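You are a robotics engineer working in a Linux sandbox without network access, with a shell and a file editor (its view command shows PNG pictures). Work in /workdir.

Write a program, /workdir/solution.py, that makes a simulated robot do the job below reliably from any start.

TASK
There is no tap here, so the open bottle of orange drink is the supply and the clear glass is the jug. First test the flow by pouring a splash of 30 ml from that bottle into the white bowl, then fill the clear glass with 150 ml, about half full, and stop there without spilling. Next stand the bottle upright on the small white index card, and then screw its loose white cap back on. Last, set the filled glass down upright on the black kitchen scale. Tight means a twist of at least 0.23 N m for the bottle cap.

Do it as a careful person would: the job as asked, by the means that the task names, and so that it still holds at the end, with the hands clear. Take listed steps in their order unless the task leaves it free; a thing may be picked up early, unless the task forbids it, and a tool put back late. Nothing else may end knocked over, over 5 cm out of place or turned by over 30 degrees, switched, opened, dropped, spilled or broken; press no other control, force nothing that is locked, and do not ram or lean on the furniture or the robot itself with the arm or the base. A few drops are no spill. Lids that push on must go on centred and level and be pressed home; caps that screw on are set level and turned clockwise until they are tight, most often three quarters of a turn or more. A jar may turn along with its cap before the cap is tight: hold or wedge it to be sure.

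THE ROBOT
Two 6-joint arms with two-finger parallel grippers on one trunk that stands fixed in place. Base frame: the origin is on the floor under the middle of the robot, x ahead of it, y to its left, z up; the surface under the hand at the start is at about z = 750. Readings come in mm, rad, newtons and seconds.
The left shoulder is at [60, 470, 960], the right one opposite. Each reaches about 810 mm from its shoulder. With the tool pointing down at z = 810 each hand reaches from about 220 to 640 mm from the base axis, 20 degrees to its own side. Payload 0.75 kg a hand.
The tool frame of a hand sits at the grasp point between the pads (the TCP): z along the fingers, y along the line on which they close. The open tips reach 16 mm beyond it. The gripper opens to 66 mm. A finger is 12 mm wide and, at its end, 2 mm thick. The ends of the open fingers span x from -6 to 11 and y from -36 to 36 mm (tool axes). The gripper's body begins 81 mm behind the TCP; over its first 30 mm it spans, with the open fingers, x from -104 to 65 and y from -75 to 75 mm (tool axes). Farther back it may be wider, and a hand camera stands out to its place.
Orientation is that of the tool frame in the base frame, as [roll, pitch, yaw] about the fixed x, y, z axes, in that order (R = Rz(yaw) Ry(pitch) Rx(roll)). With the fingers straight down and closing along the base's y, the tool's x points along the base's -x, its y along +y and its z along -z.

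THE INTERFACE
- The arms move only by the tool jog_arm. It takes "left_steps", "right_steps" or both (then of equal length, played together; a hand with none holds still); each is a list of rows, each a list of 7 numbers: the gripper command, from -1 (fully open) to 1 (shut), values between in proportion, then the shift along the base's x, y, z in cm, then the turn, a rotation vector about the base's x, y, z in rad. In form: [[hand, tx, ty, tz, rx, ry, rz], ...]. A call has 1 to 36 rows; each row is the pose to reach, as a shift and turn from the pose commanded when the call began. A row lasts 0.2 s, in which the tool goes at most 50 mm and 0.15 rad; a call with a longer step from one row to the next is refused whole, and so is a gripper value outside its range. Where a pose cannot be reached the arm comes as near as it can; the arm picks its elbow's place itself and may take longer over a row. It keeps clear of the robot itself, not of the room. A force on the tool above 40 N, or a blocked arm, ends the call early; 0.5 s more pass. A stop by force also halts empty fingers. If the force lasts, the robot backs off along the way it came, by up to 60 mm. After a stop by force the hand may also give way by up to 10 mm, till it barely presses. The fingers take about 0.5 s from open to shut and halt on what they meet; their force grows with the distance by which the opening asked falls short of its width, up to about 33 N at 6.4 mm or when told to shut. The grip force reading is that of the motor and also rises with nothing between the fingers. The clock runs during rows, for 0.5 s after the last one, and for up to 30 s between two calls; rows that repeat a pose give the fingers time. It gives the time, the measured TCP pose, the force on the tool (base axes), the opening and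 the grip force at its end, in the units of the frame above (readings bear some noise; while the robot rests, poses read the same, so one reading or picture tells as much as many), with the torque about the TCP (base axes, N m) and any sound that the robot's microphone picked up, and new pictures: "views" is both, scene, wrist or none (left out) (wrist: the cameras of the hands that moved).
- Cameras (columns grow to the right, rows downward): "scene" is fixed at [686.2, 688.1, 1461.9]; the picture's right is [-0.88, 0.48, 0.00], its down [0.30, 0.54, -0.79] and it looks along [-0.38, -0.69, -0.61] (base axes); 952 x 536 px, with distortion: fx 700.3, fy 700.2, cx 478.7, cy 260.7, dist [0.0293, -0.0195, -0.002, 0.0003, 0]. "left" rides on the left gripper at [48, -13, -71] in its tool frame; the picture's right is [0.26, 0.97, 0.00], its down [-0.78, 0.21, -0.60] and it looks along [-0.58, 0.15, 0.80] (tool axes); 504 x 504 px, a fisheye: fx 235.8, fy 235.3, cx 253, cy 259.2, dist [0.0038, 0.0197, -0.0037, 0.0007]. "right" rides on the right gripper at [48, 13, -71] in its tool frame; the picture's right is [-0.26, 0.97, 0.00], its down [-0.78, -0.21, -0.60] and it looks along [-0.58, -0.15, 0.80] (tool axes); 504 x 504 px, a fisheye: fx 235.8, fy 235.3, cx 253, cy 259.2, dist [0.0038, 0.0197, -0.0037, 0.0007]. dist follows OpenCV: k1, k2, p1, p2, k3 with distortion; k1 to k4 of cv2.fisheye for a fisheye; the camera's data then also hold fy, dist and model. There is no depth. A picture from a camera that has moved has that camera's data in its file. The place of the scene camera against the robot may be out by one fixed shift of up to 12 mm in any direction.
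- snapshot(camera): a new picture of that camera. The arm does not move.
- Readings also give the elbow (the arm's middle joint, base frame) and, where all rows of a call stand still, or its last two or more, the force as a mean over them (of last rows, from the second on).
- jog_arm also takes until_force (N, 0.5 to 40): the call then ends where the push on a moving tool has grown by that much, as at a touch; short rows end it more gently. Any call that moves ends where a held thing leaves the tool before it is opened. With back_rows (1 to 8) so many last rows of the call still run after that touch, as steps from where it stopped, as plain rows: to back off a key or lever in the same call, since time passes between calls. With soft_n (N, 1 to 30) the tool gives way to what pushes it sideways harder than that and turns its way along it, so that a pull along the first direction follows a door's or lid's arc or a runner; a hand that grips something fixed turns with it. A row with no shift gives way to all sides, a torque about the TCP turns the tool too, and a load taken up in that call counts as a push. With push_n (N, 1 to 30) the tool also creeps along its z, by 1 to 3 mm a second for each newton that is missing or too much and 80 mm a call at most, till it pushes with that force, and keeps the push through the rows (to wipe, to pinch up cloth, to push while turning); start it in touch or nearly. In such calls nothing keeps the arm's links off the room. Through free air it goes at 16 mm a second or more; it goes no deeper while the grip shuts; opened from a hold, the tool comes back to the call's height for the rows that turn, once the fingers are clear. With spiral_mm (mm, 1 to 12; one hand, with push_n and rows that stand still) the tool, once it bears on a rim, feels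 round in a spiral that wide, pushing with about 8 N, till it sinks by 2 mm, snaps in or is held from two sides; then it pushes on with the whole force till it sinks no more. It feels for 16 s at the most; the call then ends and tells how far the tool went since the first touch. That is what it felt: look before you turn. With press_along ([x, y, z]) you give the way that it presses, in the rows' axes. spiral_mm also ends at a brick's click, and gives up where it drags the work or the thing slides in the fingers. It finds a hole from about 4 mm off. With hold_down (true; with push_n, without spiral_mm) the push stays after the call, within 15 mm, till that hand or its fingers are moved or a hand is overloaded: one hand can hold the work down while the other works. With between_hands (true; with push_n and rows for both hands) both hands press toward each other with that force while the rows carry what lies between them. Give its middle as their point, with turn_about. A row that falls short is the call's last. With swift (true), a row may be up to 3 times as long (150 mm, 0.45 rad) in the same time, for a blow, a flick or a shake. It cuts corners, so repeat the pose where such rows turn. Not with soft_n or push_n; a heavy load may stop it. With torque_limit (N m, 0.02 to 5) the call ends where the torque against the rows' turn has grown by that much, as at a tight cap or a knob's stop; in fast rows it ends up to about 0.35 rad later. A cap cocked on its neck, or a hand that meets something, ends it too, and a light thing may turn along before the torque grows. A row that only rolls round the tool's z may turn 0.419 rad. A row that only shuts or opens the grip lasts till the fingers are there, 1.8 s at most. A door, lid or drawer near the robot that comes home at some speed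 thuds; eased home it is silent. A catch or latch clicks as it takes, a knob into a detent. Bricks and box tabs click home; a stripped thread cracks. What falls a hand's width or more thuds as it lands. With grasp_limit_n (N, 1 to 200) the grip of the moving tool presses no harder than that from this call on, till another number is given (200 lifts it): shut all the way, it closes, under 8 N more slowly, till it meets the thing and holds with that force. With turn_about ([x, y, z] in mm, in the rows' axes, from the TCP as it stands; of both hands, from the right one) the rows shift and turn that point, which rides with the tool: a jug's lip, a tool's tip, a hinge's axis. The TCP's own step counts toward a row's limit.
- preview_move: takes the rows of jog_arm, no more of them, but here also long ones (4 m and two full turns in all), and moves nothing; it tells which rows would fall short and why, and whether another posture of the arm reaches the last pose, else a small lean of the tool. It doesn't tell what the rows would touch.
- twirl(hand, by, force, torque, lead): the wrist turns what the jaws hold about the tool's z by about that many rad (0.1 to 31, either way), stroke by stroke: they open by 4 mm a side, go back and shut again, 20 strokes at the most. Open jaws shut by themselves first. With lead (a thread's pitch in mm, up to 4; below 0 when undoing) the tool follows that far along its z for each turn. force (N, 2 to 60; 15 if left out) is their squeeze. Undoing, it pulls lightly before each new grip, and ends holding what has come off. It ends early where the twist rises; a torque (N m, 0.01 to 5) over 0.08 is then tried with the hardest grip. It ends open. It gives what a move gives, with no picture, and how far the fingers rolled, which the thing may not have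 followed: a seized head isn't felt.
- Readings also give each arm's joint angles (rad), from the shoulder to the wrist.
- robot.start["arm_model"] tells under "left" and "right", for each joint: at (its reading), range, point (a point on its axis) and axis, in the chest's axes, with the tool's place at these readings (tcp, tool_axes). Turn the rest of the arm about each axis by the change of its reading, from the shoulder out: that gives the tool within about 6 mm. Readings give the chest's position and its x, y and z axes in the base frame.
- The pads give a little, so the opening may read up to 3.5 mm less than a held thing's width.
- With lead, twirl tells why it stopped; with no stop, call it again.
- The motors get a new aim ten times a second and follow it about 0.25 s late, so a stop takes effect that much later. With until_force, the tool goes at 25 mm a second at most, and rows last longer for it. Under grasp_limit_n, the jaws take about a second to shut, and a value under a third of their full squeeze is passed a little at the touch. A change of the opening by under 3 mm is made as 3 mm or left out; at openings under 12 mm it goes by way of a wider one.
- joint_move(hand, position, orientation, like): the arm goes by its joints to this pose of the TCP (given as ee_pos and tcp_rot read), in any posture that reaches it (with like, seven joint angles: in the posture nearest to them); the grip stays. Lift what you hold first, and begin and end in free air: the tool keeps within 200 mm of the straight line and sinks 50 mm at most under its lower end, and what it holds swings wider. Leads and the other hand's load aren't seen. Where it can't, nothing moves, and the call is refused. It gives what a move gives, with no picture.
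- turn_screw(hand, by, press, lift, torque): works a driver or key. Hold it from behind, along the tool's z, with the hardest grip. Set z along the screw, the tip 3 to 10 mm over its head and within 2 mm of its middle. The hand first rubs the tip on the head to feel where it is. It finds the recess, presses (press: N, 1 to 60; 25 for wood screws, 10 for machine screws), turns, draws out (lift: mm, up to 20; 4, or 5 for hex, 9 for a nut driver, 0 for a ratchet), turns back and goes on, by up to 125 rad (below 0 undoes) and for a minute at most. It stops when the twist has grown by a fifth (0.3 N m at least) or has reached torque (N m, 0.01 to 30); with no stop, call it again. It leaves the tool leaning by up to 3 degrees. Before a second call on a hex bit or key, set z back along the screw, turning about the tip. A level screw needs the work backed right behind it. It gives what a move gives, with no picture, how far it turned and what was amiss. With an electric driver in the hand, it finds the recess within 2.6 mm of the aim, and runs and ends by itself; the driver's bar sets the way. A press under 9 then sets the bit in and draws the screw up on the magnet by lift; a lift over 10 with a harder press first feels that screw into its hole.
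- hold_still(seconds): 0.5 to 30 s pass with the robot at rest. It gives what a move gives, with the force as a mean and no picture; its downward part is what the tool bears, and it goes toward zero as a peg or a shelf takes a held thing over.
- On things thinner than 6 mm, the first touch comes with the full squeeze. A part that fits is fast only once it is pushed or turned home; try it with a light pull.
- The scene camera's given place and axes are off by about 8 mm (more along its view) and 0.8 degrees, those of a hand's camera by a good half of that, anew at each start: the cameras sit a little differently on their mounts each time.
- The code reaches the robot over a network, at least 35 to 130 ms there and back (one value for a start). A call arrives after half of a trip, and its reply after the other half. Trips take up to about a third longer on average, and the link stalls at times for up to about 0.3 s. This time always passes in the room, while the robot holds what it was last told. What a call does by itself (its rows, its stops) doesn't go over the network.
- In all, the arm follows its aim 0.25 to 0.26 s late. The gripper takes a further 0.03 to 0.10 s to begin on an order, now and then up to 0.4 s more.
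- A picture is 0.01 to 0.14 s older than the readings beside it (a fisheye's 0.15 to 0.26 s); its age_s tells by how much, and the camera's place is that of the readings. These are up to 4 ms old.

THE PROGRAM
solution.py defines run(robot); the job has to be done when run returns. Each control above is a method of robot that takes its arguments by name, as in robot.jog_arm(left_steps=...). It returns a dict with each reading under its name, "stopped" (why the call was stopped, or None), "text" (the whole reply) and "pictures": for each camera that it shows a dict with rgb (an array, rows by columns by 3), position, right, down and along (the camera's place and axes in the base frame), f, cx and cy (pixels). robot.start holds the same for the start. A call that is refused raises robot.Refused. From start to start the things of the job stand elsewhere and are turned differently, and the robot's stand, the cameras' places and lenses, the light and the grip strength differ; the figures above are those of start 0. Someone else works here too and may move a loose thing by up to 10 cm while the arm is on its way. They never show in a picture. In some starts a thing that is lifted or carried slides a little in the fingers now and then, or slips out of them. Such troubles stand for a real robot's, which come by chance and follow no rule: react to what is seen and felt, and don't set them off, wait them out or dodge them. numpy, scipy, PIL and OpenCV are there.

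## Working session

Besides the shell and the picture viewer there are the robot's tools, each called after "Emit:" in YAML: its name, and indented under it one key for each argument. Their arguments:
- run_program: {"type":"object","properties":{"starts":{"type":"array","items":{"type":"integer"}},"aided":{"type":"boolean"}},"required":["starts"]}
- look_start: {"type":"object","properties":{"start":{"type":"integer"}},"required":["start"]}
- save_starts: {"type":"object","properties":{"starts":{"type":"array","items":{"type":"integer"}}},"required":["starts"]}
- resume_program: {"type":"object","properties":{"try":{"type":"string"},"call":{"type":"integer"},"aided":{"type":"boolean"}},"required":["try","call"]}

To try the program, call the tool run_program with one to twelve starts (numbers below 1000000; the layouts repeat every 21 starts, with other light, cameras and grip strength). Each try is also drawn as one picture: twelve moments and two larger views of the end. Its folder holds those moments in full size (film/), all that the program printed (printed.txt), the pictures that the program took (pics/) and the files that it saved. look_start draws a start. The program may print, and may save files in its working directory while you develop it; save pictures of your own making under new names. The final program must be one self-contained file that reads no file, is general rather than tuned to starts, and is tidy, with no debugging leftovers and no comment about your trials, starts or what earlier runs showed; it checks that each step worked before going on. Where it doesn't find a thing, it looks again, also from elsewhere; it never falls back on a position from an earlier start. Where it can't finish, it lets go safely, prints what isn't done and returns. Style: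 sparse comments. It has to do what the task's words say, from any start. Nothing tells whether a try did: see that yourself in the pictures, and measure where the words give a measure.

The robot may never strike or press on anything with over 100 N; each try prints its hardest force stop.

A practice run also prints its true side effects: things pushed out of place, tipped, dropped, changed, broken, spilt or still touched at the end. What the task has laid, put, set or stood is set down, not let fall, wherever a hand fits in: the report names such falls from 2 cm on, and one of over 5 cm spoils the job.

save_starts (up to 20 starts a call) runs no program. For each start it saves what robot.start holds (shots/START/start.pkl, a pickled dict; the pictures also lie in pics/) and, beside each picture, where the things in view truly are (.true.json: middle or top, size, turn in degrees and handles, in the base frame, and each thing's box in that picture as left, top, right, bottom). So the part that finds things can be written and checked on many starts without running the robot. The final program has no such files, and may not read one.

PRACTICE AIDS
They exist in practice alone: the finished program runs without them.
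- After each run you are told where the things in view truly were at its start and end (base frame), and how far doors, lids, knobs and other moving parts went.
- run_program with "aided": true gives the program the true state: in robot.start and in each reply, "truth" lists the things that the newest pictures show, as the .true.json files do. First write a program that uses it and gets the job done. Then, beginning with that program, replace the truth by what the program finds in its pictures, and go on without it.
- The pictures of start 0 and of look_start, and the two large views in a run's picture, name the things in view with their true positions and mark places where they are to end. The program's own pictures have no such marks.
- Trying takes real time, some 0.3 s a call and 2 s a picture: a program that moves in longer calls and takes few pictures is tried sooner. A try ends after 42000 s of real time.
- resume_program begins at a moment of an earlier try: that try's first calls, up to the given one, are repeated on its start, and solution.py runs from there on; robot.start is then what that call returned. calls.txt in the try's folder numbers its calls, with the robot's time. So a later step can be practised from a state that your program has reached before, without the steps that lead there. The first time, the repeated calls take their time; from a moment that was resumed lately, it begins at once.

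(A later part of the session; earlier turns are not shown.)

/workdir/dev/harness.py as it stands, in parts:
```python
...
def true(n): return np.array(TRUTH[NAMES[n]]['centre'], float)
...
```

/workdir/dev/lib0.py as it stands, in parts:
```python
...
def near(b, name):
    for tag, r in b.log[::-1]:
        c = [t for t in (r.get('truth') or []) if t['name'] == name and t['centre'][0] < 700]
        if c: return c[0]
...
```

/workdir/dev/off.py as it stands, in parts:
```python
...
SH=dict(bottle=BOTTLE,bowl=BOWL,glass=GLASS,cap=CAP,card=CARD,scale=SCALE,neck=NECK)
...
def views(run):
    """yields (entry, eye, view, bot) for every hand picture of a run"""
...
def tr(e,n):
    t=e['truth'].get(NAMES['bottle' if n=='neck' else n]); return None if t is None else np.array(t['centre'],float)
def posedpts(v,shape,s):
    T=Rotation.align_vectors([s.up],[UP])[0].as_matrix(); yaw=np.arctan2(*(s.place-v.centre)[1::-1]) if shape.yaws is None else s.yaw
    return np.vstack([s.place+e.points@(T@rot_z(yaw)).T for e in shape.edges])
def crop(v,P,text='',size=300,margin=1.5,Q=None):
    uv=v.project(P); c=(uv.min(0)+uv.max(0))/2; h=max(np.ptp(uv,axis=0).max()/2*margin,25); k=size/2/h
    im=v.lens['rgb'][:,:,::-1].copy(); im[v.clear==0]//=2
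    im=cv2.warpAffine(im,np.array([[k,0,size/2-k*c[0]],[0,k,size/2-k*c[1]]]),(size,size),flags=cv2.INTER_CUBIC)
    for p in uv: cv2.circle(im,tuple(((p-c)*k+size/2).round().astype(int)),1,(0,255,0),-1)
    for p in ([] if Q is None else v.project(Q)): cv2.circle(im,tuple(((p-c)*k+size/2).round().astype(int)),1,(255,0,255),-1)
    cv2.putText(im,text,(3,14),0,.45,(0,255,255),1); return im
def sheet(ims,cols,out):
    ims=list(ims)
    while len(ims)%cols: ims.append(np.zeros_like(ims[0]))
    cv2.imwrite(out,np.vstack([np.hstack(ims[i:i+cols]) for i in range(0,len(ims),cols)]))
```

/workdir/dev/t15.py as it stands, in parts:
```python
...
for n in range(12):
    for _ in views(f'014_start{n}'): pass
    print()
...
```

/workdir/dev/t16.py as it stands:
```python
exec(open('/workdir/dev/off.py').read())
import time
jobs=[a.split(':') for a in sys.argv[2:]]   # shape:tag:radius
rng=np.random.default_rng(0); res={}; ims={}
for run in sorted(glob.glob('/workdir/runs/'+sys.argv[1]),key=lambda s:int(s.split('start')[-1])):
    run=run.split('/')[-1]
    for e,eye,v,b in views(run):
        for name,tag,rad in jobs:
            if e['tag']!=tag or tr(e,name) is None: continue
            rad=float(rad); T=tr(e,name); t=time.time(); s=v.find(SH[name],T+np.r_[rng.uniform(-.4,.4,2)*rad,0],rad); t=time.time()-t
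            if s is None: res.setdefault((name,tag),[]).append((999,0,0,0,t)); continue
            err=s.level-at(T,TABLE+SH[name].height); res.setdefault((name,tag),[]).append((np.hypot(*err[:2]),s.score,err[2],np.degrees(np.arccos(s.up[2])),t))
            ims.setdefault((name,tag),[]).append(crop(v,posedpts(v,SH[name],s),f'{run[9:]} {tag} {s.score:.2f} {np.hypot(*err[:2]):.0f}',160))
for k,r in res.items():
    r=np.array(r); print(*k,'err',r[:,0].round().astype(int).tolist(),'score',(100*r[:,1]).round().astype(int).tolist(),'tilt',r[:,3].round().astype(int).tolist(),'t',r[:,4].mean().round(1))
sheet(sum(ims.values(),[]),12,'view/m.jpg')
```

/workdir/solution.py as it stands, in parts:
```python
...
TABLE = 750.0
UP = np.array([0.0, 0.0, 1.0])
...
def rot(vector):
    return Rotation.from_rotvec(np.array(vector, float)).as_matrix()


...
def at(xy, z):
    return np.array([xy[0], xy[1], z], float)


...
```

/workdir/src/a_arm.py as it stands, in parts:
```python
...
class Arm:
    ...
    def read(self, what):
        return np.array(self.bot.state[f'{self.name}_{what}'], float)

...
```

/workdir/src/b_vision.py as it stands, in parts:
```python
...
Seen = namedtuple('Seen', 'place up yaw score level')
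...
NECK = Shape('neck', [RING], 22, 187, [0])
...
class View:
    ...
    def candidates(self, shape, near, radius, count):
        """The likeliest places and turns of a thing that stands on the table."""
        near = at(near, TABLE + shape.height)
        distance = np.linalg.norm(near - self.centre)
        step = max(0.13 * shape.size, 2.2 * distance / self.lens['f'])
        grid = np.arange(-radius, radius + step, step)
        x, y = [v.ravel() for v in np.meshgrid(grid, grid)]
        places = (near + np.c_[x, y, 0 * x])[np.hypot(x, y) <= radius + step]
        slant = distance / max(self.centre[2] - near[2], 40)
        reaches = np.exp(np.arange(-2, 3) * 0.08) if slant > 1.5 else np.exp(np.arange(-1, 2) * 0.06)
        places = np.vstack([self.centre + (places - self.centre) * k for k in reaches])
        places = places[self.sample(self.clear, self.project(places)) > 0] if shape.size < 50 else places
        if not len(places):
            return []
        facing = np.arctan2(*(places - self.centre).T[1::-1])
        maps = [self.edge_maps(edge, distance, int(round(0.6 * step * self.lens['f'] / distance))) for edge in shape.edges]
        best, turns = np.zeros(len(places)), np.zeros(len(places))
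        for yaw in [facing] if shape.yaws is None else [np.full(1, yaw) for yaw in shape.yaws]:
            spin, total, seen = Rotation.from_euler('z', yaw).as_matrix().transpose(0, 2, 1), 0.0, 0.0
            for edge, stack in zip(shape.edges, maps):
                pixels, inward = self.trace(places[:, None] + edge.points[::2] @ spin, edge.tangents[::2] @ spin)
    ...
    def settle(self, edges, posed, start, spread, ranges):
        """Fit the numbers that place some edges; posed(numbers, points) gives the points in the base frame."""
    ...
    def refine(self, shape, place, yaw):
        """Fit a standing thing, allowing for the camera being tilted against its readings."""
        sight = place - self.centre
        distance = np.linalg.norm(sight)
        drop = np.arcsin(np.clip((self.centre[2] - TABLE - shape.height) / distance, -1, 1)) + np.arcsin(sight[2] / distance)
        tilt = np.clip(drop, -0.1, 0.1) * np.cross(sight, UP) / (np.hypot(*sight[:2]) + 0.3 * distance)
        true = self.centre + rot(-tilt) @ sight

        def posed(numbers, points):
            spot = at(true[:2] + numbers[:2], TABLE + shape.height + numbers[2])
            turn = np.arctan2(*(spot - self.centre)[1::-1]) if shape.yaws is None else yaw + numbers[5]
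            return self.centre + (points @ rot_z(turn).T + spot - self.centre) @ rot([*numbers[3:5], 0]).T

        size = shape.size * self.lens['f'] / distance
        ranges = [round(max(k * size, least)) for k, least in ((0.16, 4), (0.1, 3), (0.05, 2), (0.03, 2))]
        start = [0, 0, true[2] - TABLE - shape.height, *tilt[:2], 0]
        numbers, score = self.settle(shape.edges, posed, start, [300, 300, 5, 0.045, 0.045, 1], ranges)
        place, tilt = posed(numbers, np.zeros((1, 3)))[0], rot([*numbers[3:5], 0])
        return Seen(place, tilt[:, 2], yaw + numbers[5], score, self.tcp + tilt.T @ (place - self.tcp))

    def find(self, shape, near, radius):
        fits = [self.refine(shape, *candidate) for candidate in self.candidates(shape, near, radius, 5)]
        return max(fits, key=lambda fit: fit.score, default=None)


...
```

View /workdir/view/m.jpg

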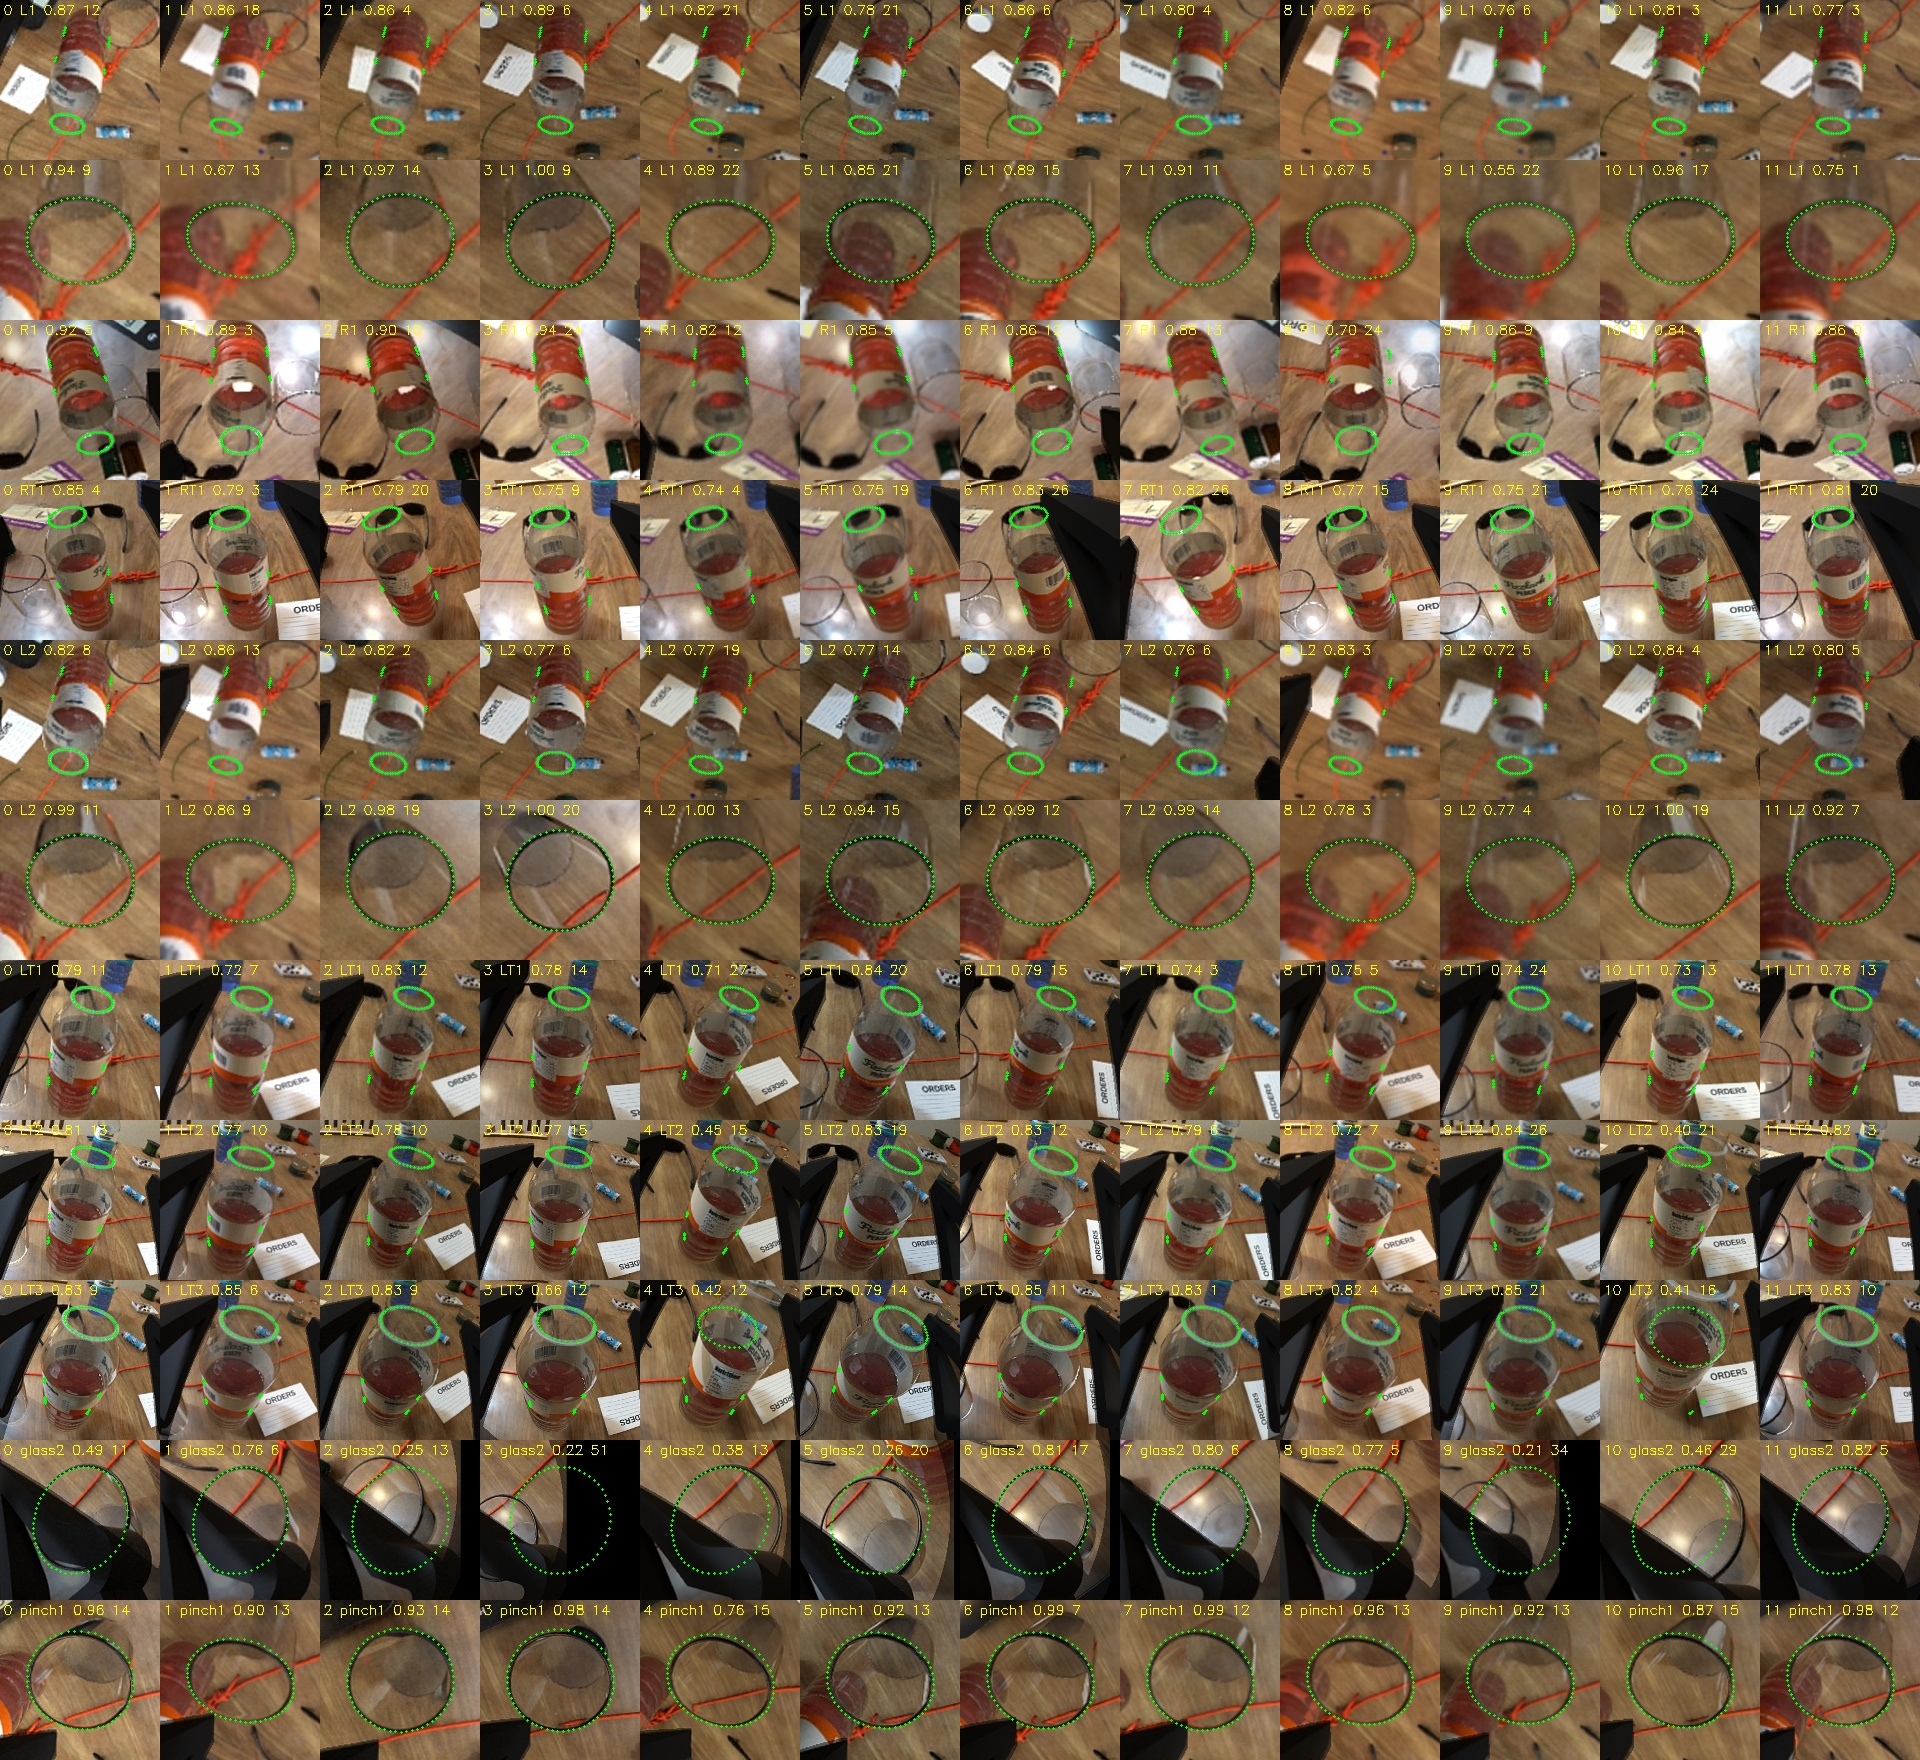

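```bash
cd /workdir; python3 - <<'E'
s=open('/workdir/src/b_vision.py').read()
a=s.index("        grid = np.arange(-radius"); b=s.index("        if not len(places)")
s=s[:a]+'''        sight = (near - self.centre) / distance
        frame = Rotation.align_vectors([sight], [UP])[0].as_matrix()
        across, depths = np.arange(-radius - 25, radius + 25, step), np.arange(-radius - 25, radius + 25, 0.07 * distance)
        places = near + np.stack(np.meshgrid(across, across, depths), -1).reshape(-1, 3) @ frame.T
        slack = 20 + 0.06 * np.hypot(*(places - self.centre).T[:2])
        places = places[(np.hypot(*(places - near).T[:2]) < radius + 0.04 * distance) & (np.abs(places[:, 2] - near[2]) < slack)]
        places = places[np.linalg.norm(places - self.centre, axis=1) > 0.5 * distance]
'''+s[b:]
a=s.index("        sight = place - self.centre\n"); b=s.index("        def posed(")
s=s[:a]+s[b:]
s=s.replace("spot = at(true[:2] + numbers[:2]","spot = at(place[:2] + numbers[:2]")
s=s.replace("size = shape.size * self.lens['f'] / distance\n","size = shape.size * self.lens['f'] / np.linalg.norm(place - self.centre)\n")
s=s.replace("start = [0, 0, true[2] - TABLE - shape.height, *tilt[:2], 0]","start = [0, 0, place[2] - TABLE - shape.height, 0, 0, 0]")
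s=s.replace("[300, 300, 5, 0.045, 0.045, 1]","[300, 300, 8, 0.045, 0.045, 1]")
s=s.replace('''        place, tilt = posed(numbers, np.zeros((1, 3)))[0], rot([*numbers[3:5], 0])
        return Seen(place, tilt[:, 2], yaw + numbers[5], score, self.tcp + tilt.T @ (place - self.tcp))''','''        found, tilt = posed(numbers, np.zeros((1, 3)))[0], rot([*numbers[3:5], 0])
        return Seen(found, tilt[:, 2], yaw + numbers[5], score, self.tcp + tilt.T @ (found - self.tcp))''')
open('/workdir/src/b_vision.py','w').write(s)
E
cat > dev/t17.py <<'E'
exec(open('/workdir/dev/off.py').read())
ims=[]
for n in (0,2,7,9):
    for e,eye,v,b in views(f'014_start{n}'):
        for name,tag in (('glass','pinch1'),('glass','glass2'),('bottle','LT3'),('cap','cap2')):
            if e['tag']==tag:
                s=v.find(SH[name],tr(e,name),40); sh=NECK if name=='bottle' else SH[name]
                ims.append(crop(v,posedpts(v,sh,s)[::2],f'{n} {tag} {s.score:.2f}',470,1.3))
sheet(ims,4,'view/m.jpg')
E
python3 dev/t17.py
```

```text
(no output)
```

View /workdir/view/m.jpg

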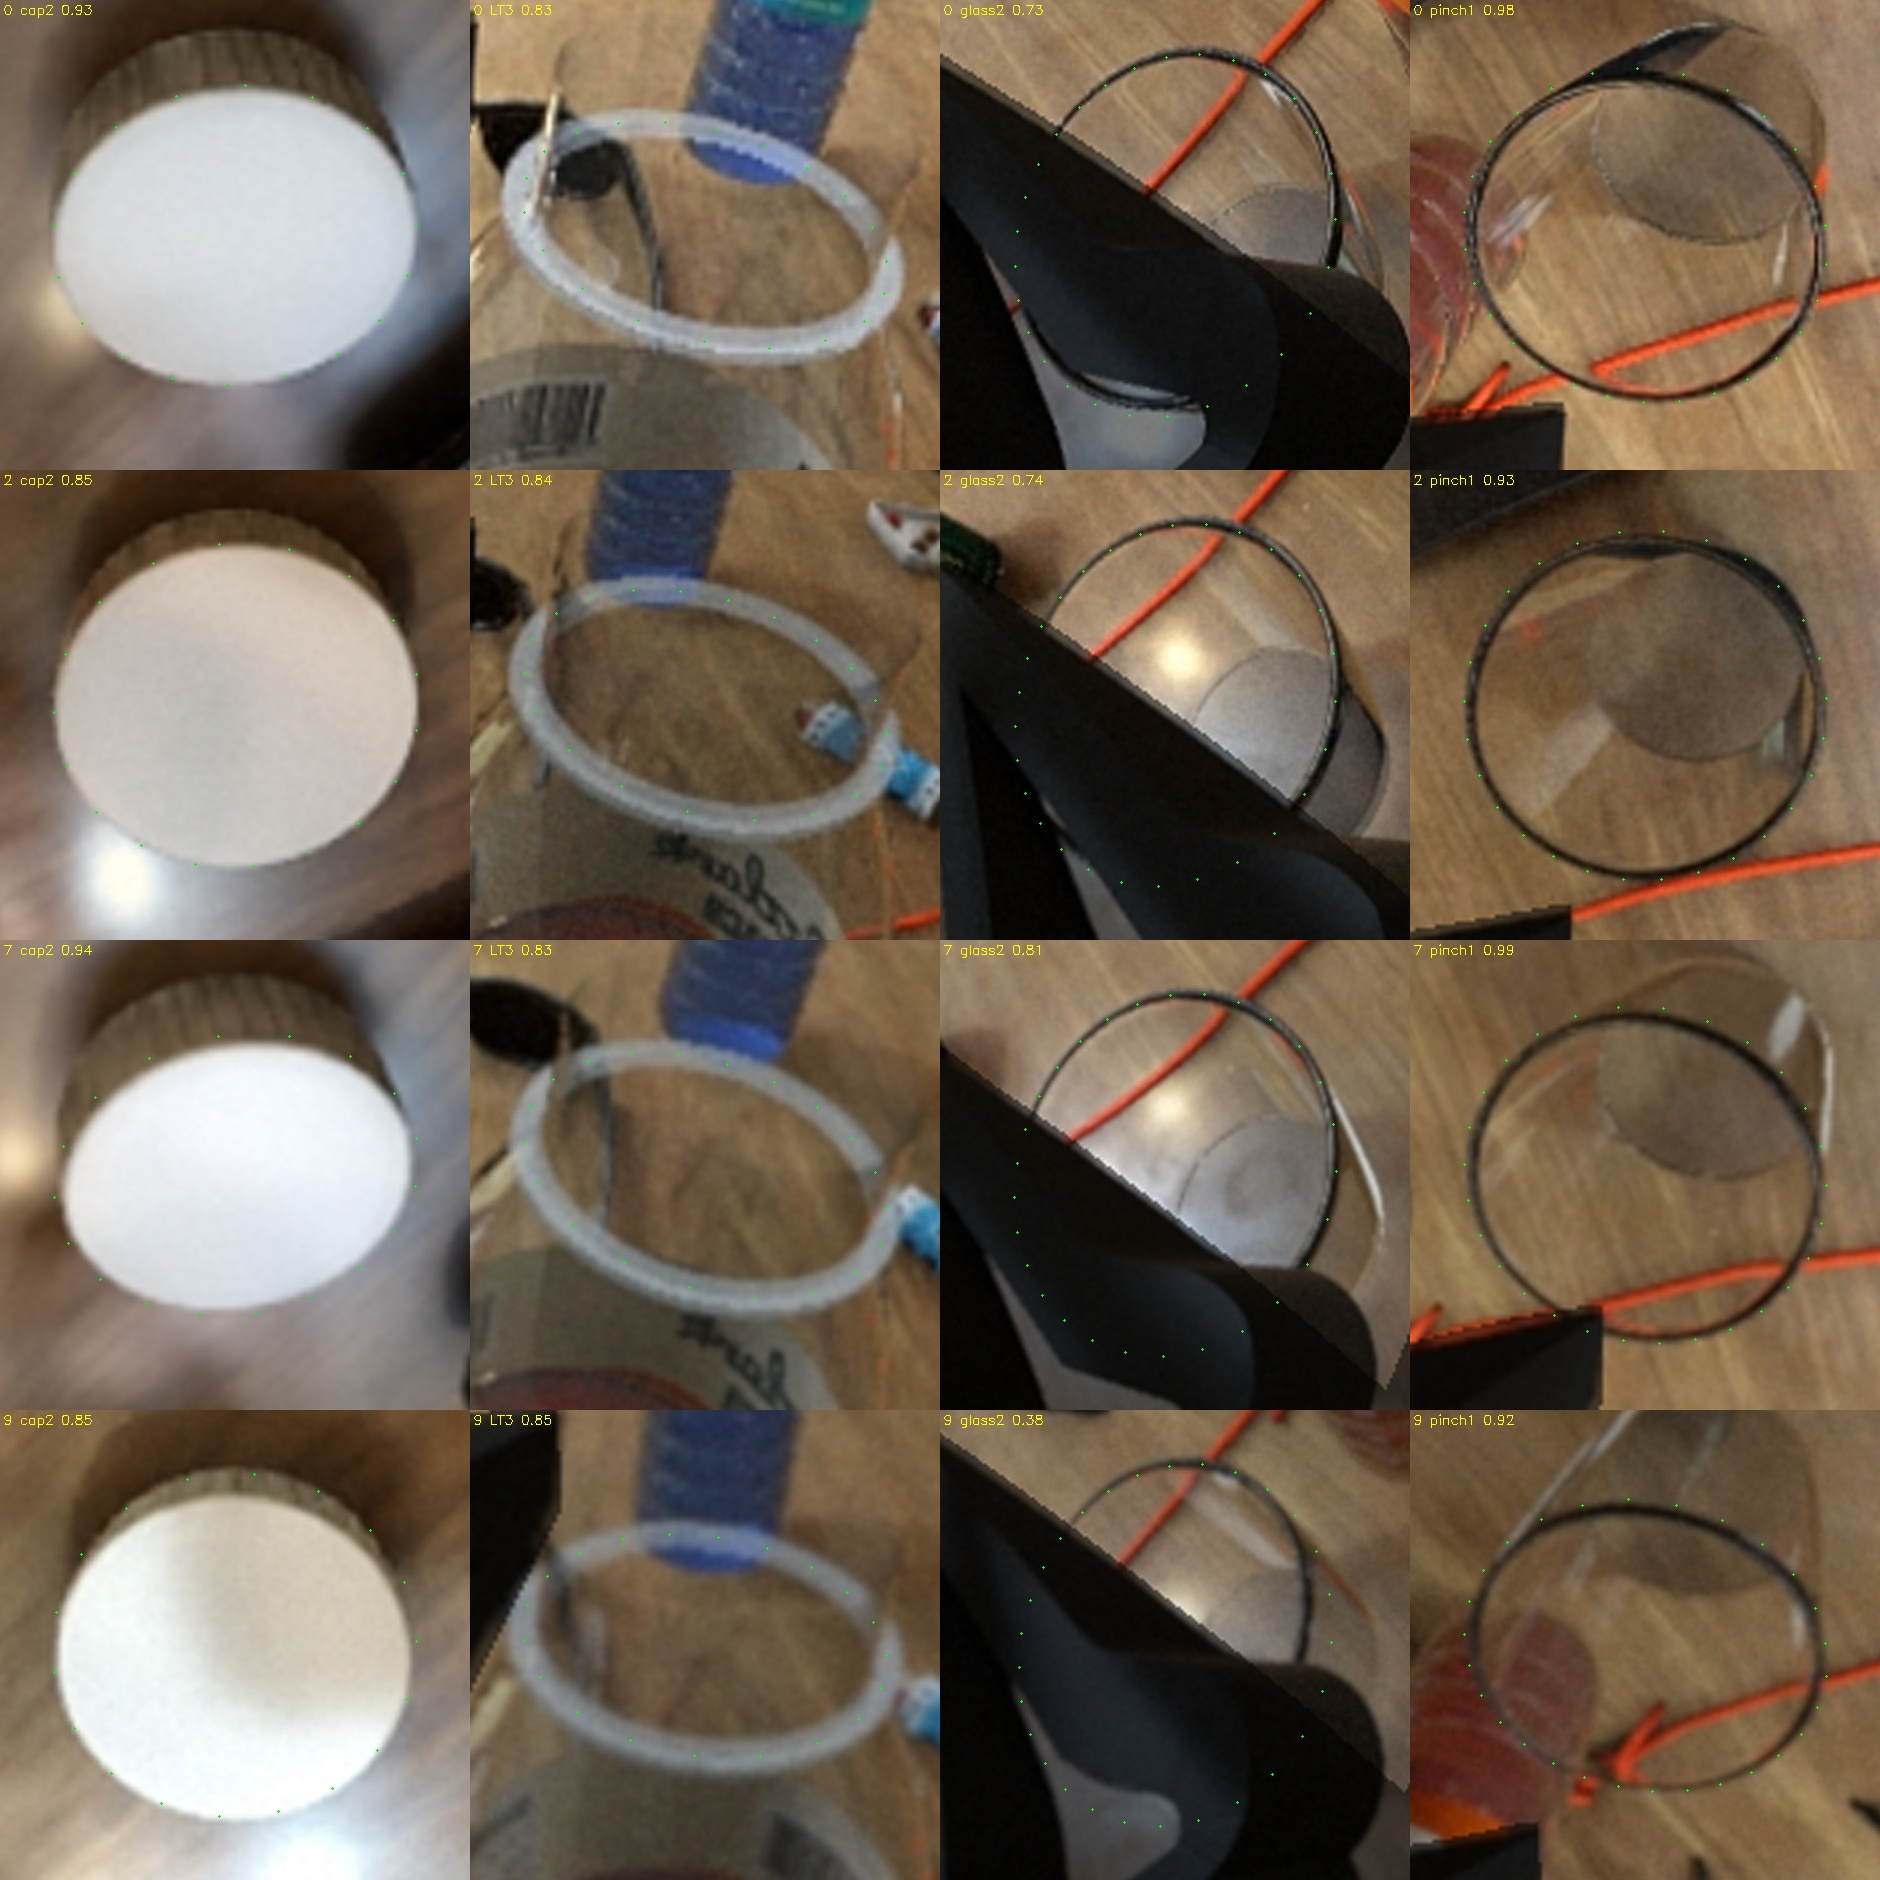

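```bash
cd /workdir; python3 - <<'E'
s=open('/workdir/src/b_vision.py').read()
s=s.replace("        numbers, score = self.settle(shape.edges, posed, start, [300, 300, 8, 0.045, 0.045, 1], ranges)",
"        free = shape.yaws is not None and len(shape.yaws) > 1\n        numbers, score = self.settle(shape.edges, posed, start, [300, 300, 8, 0.045, 0.045, 1 if free else 1e-3], ranges)")
open('/workdir/src/b_vision.py','w').write(s)
s=open('/workdir/dev/t16.py').read()
s=s.replace("'tilt',r[:,3].round().astype(int).tolist()","'dz',r[:,2].round().astype(int).tolist()")
open('/workdir/dev/t16.py','w').write(s)
E
time python3 dev/t16.py '014_*' bottle:LT1:130 bottle:LT2:30 bottle:LT3:20 bottle:RT2:30 glass:pinch1:120 glass:glass2:50 >tmp/o1 & 
cd /workdir; sed 's#view/m.jpg#view/m2.jpg#' dev/t16.py > tmp/t16b.py; time python3 tmp/t16b.py '014_*' cap:R1:220 cap:cap1:120 cap:cap2:20 card:R1:220 card:card1:120 scale:L2:200 scale:scale1:120 bowl:L1:220 bowl:bowl2:40; wait; cat tmp/o1
```

```text
bowl L1 err [6, 13, 5, 13, 9, 3, 2, 5, 8, 20, 7, 10] score [96, 95, 100, 100, 100, 96, 100, 80, 92, 73, 93, 75] dz [3, 4, 3, 0, 0, 1, 2, 3, 3, 0, 0, 2] t 0.1
cap R1 err [14, 16, 12, 264, 25, 23, 26, 142, 36, 20, 26, 20] score [100, 100, 100, 71, 100, 99, 100, 88, 100, 98, 97, 100] dz [11, 11, 9, -7, 16, 14, 9, -15, 4, 6, 9, 5] t 0.3
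card R1 err [10, 11, 6, 20, 18, 14, 8, 16, 24, 11, 17, 12] score [100, 100, 100, 99, 100, 100, 100, 100, 100, 100, 100, 100] dz [3, 1, 3, -5, 2, 4, 2, 3, -4, -1, 2, -1] t 0.5
cap cap1 err [4, 5, 4, 9, 7, 5, 8, 6, 17, 6, 7, 7] score [100, 100, 97, 78, 100, 100, 100, 87, 100, 100, 100, 100] dz [7, 5, 4, -1, 7, 8, 5, -1, 0, 5, 6, 6] t 0.2
cap cap2 err [4, 3, 3, 5, 4, 2, 10, 5, 12, 4, 4, 6] score [93, 87, 85, 93, 83, 88, 95, 95, 81, 92, 84, 90] dz [2, 1, 0, -2, 1, 0, 2, -5, -2, 2, 4, 1] t 0.1
card card1 err [5, 3, 4, 5, 8, 6, 5, 4, 11, 4, 3, 4] score [100, 99, 99, 81, 87, 90, 100, 94, 97, 97, 91, 87] dz [2, 1, 1, -2, 2, 2, 2, -2, -4, 0, 3, 2] t 0.2
scale L2 err [12, 15, 8, 11, 11, 15, 7, 82, 3, 12, 5, 33] score [80, 83, 83, 78, 85, 70, 75, 73, 93, 75, 72, 72] dz [-2, -2, -4, 3, -15, -9, -6, -8, -7, -3, -10, 0] t 0.2
bowl bowl2 err [8, 8, 39, 13, 65, 14, 49, 3, 5, 20, 41, 6] score [65, 64, 71, 60, 67, 69, 68, 69, 69, 67, 70, 67] dz [1, 0, -1, -6, -4, 8, -8, 1, 0, -7, 7, -1] t 0.1
scale scale1 err [1, 19, 14, 18, 5, 1, 4, 72, 3, 15, 6, 16] score [80, 97, 93, 82, 83, 81, 78, 66, 94, 89, 83, 100] dz [-4, -3, -2, 1, -6, -7, -7, -15, -6, -6, -6, -2] t 0.1
bottle RT2 err [8, 4, 16, 9, 6, 16, 26, 29, 16, 16, 26, 18] score [69, 77, 69, 74, 79, 70, 77, 55, 79, 72, 80, 80] dz [-5, -2, -4, 7, -5, 2, -8, -21, 11, 1, -6, -1] t 0.2
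bottle LT1 err [11, 9, 524, 14, 27, 19, 15, 1, 9, 24, 12, 14] score [81, 74, 85, 80, 70, 85, 78, 82, 82, 73, 74, 76] dz [-6, -4, -12, -8, 5, -3, -2, 3, -12, -7, 11, -8] t 0.4
bottle LT2 err [13, 10, 10, 15, 37, 18, 12, 1, 7, 26, 13, 13] score [81, 80, 78, 78, 66, 79, 83, 77, 74, 82, 74, 80] dz [-1, -4, 6, -4, -5, 6, -1, 3, -2, -11, 12, -2] t 0.2
bottle LT3 err [9, 6, 9, 13, 11, 14, 11, 1, 4, 21, 8, 10] score [75, 85, 83, 65, 44, 79, 84, 83, 84, 85, 79, 84] dz [2, 2, 8, -8, -15, 9, 2, 4, 1, -4, 13, 2] t 0.2
glass glass2 err [9, 6, 2, 10, 18, 15, 16, 5, 3, 16, 10, 5] score [73, 76, 78, 70, 77, 85, 80, 79, 79, 73, 86, 81] dz [2, -1, 4, -4, 9, 6, -1, 1, -2, -9, 11, 0] t 0.1
glass pinch1 err [9, 6, 11, 10, 8, 9, 3, 7, 6, 8, 8, 7] score [98, 89, 96, 100, 100, 99, 100, 99, 96, 92, 100, 98] dz [-5, -3, -4, -3, -6, -7, -4, -5, -6, -3, -8, -4] t 0.2
real	0m26.263s
user	0m24.848s
sys	0m1.046s

real	0m33.872s
user	0m58.912s
sys	0m1.882s
```

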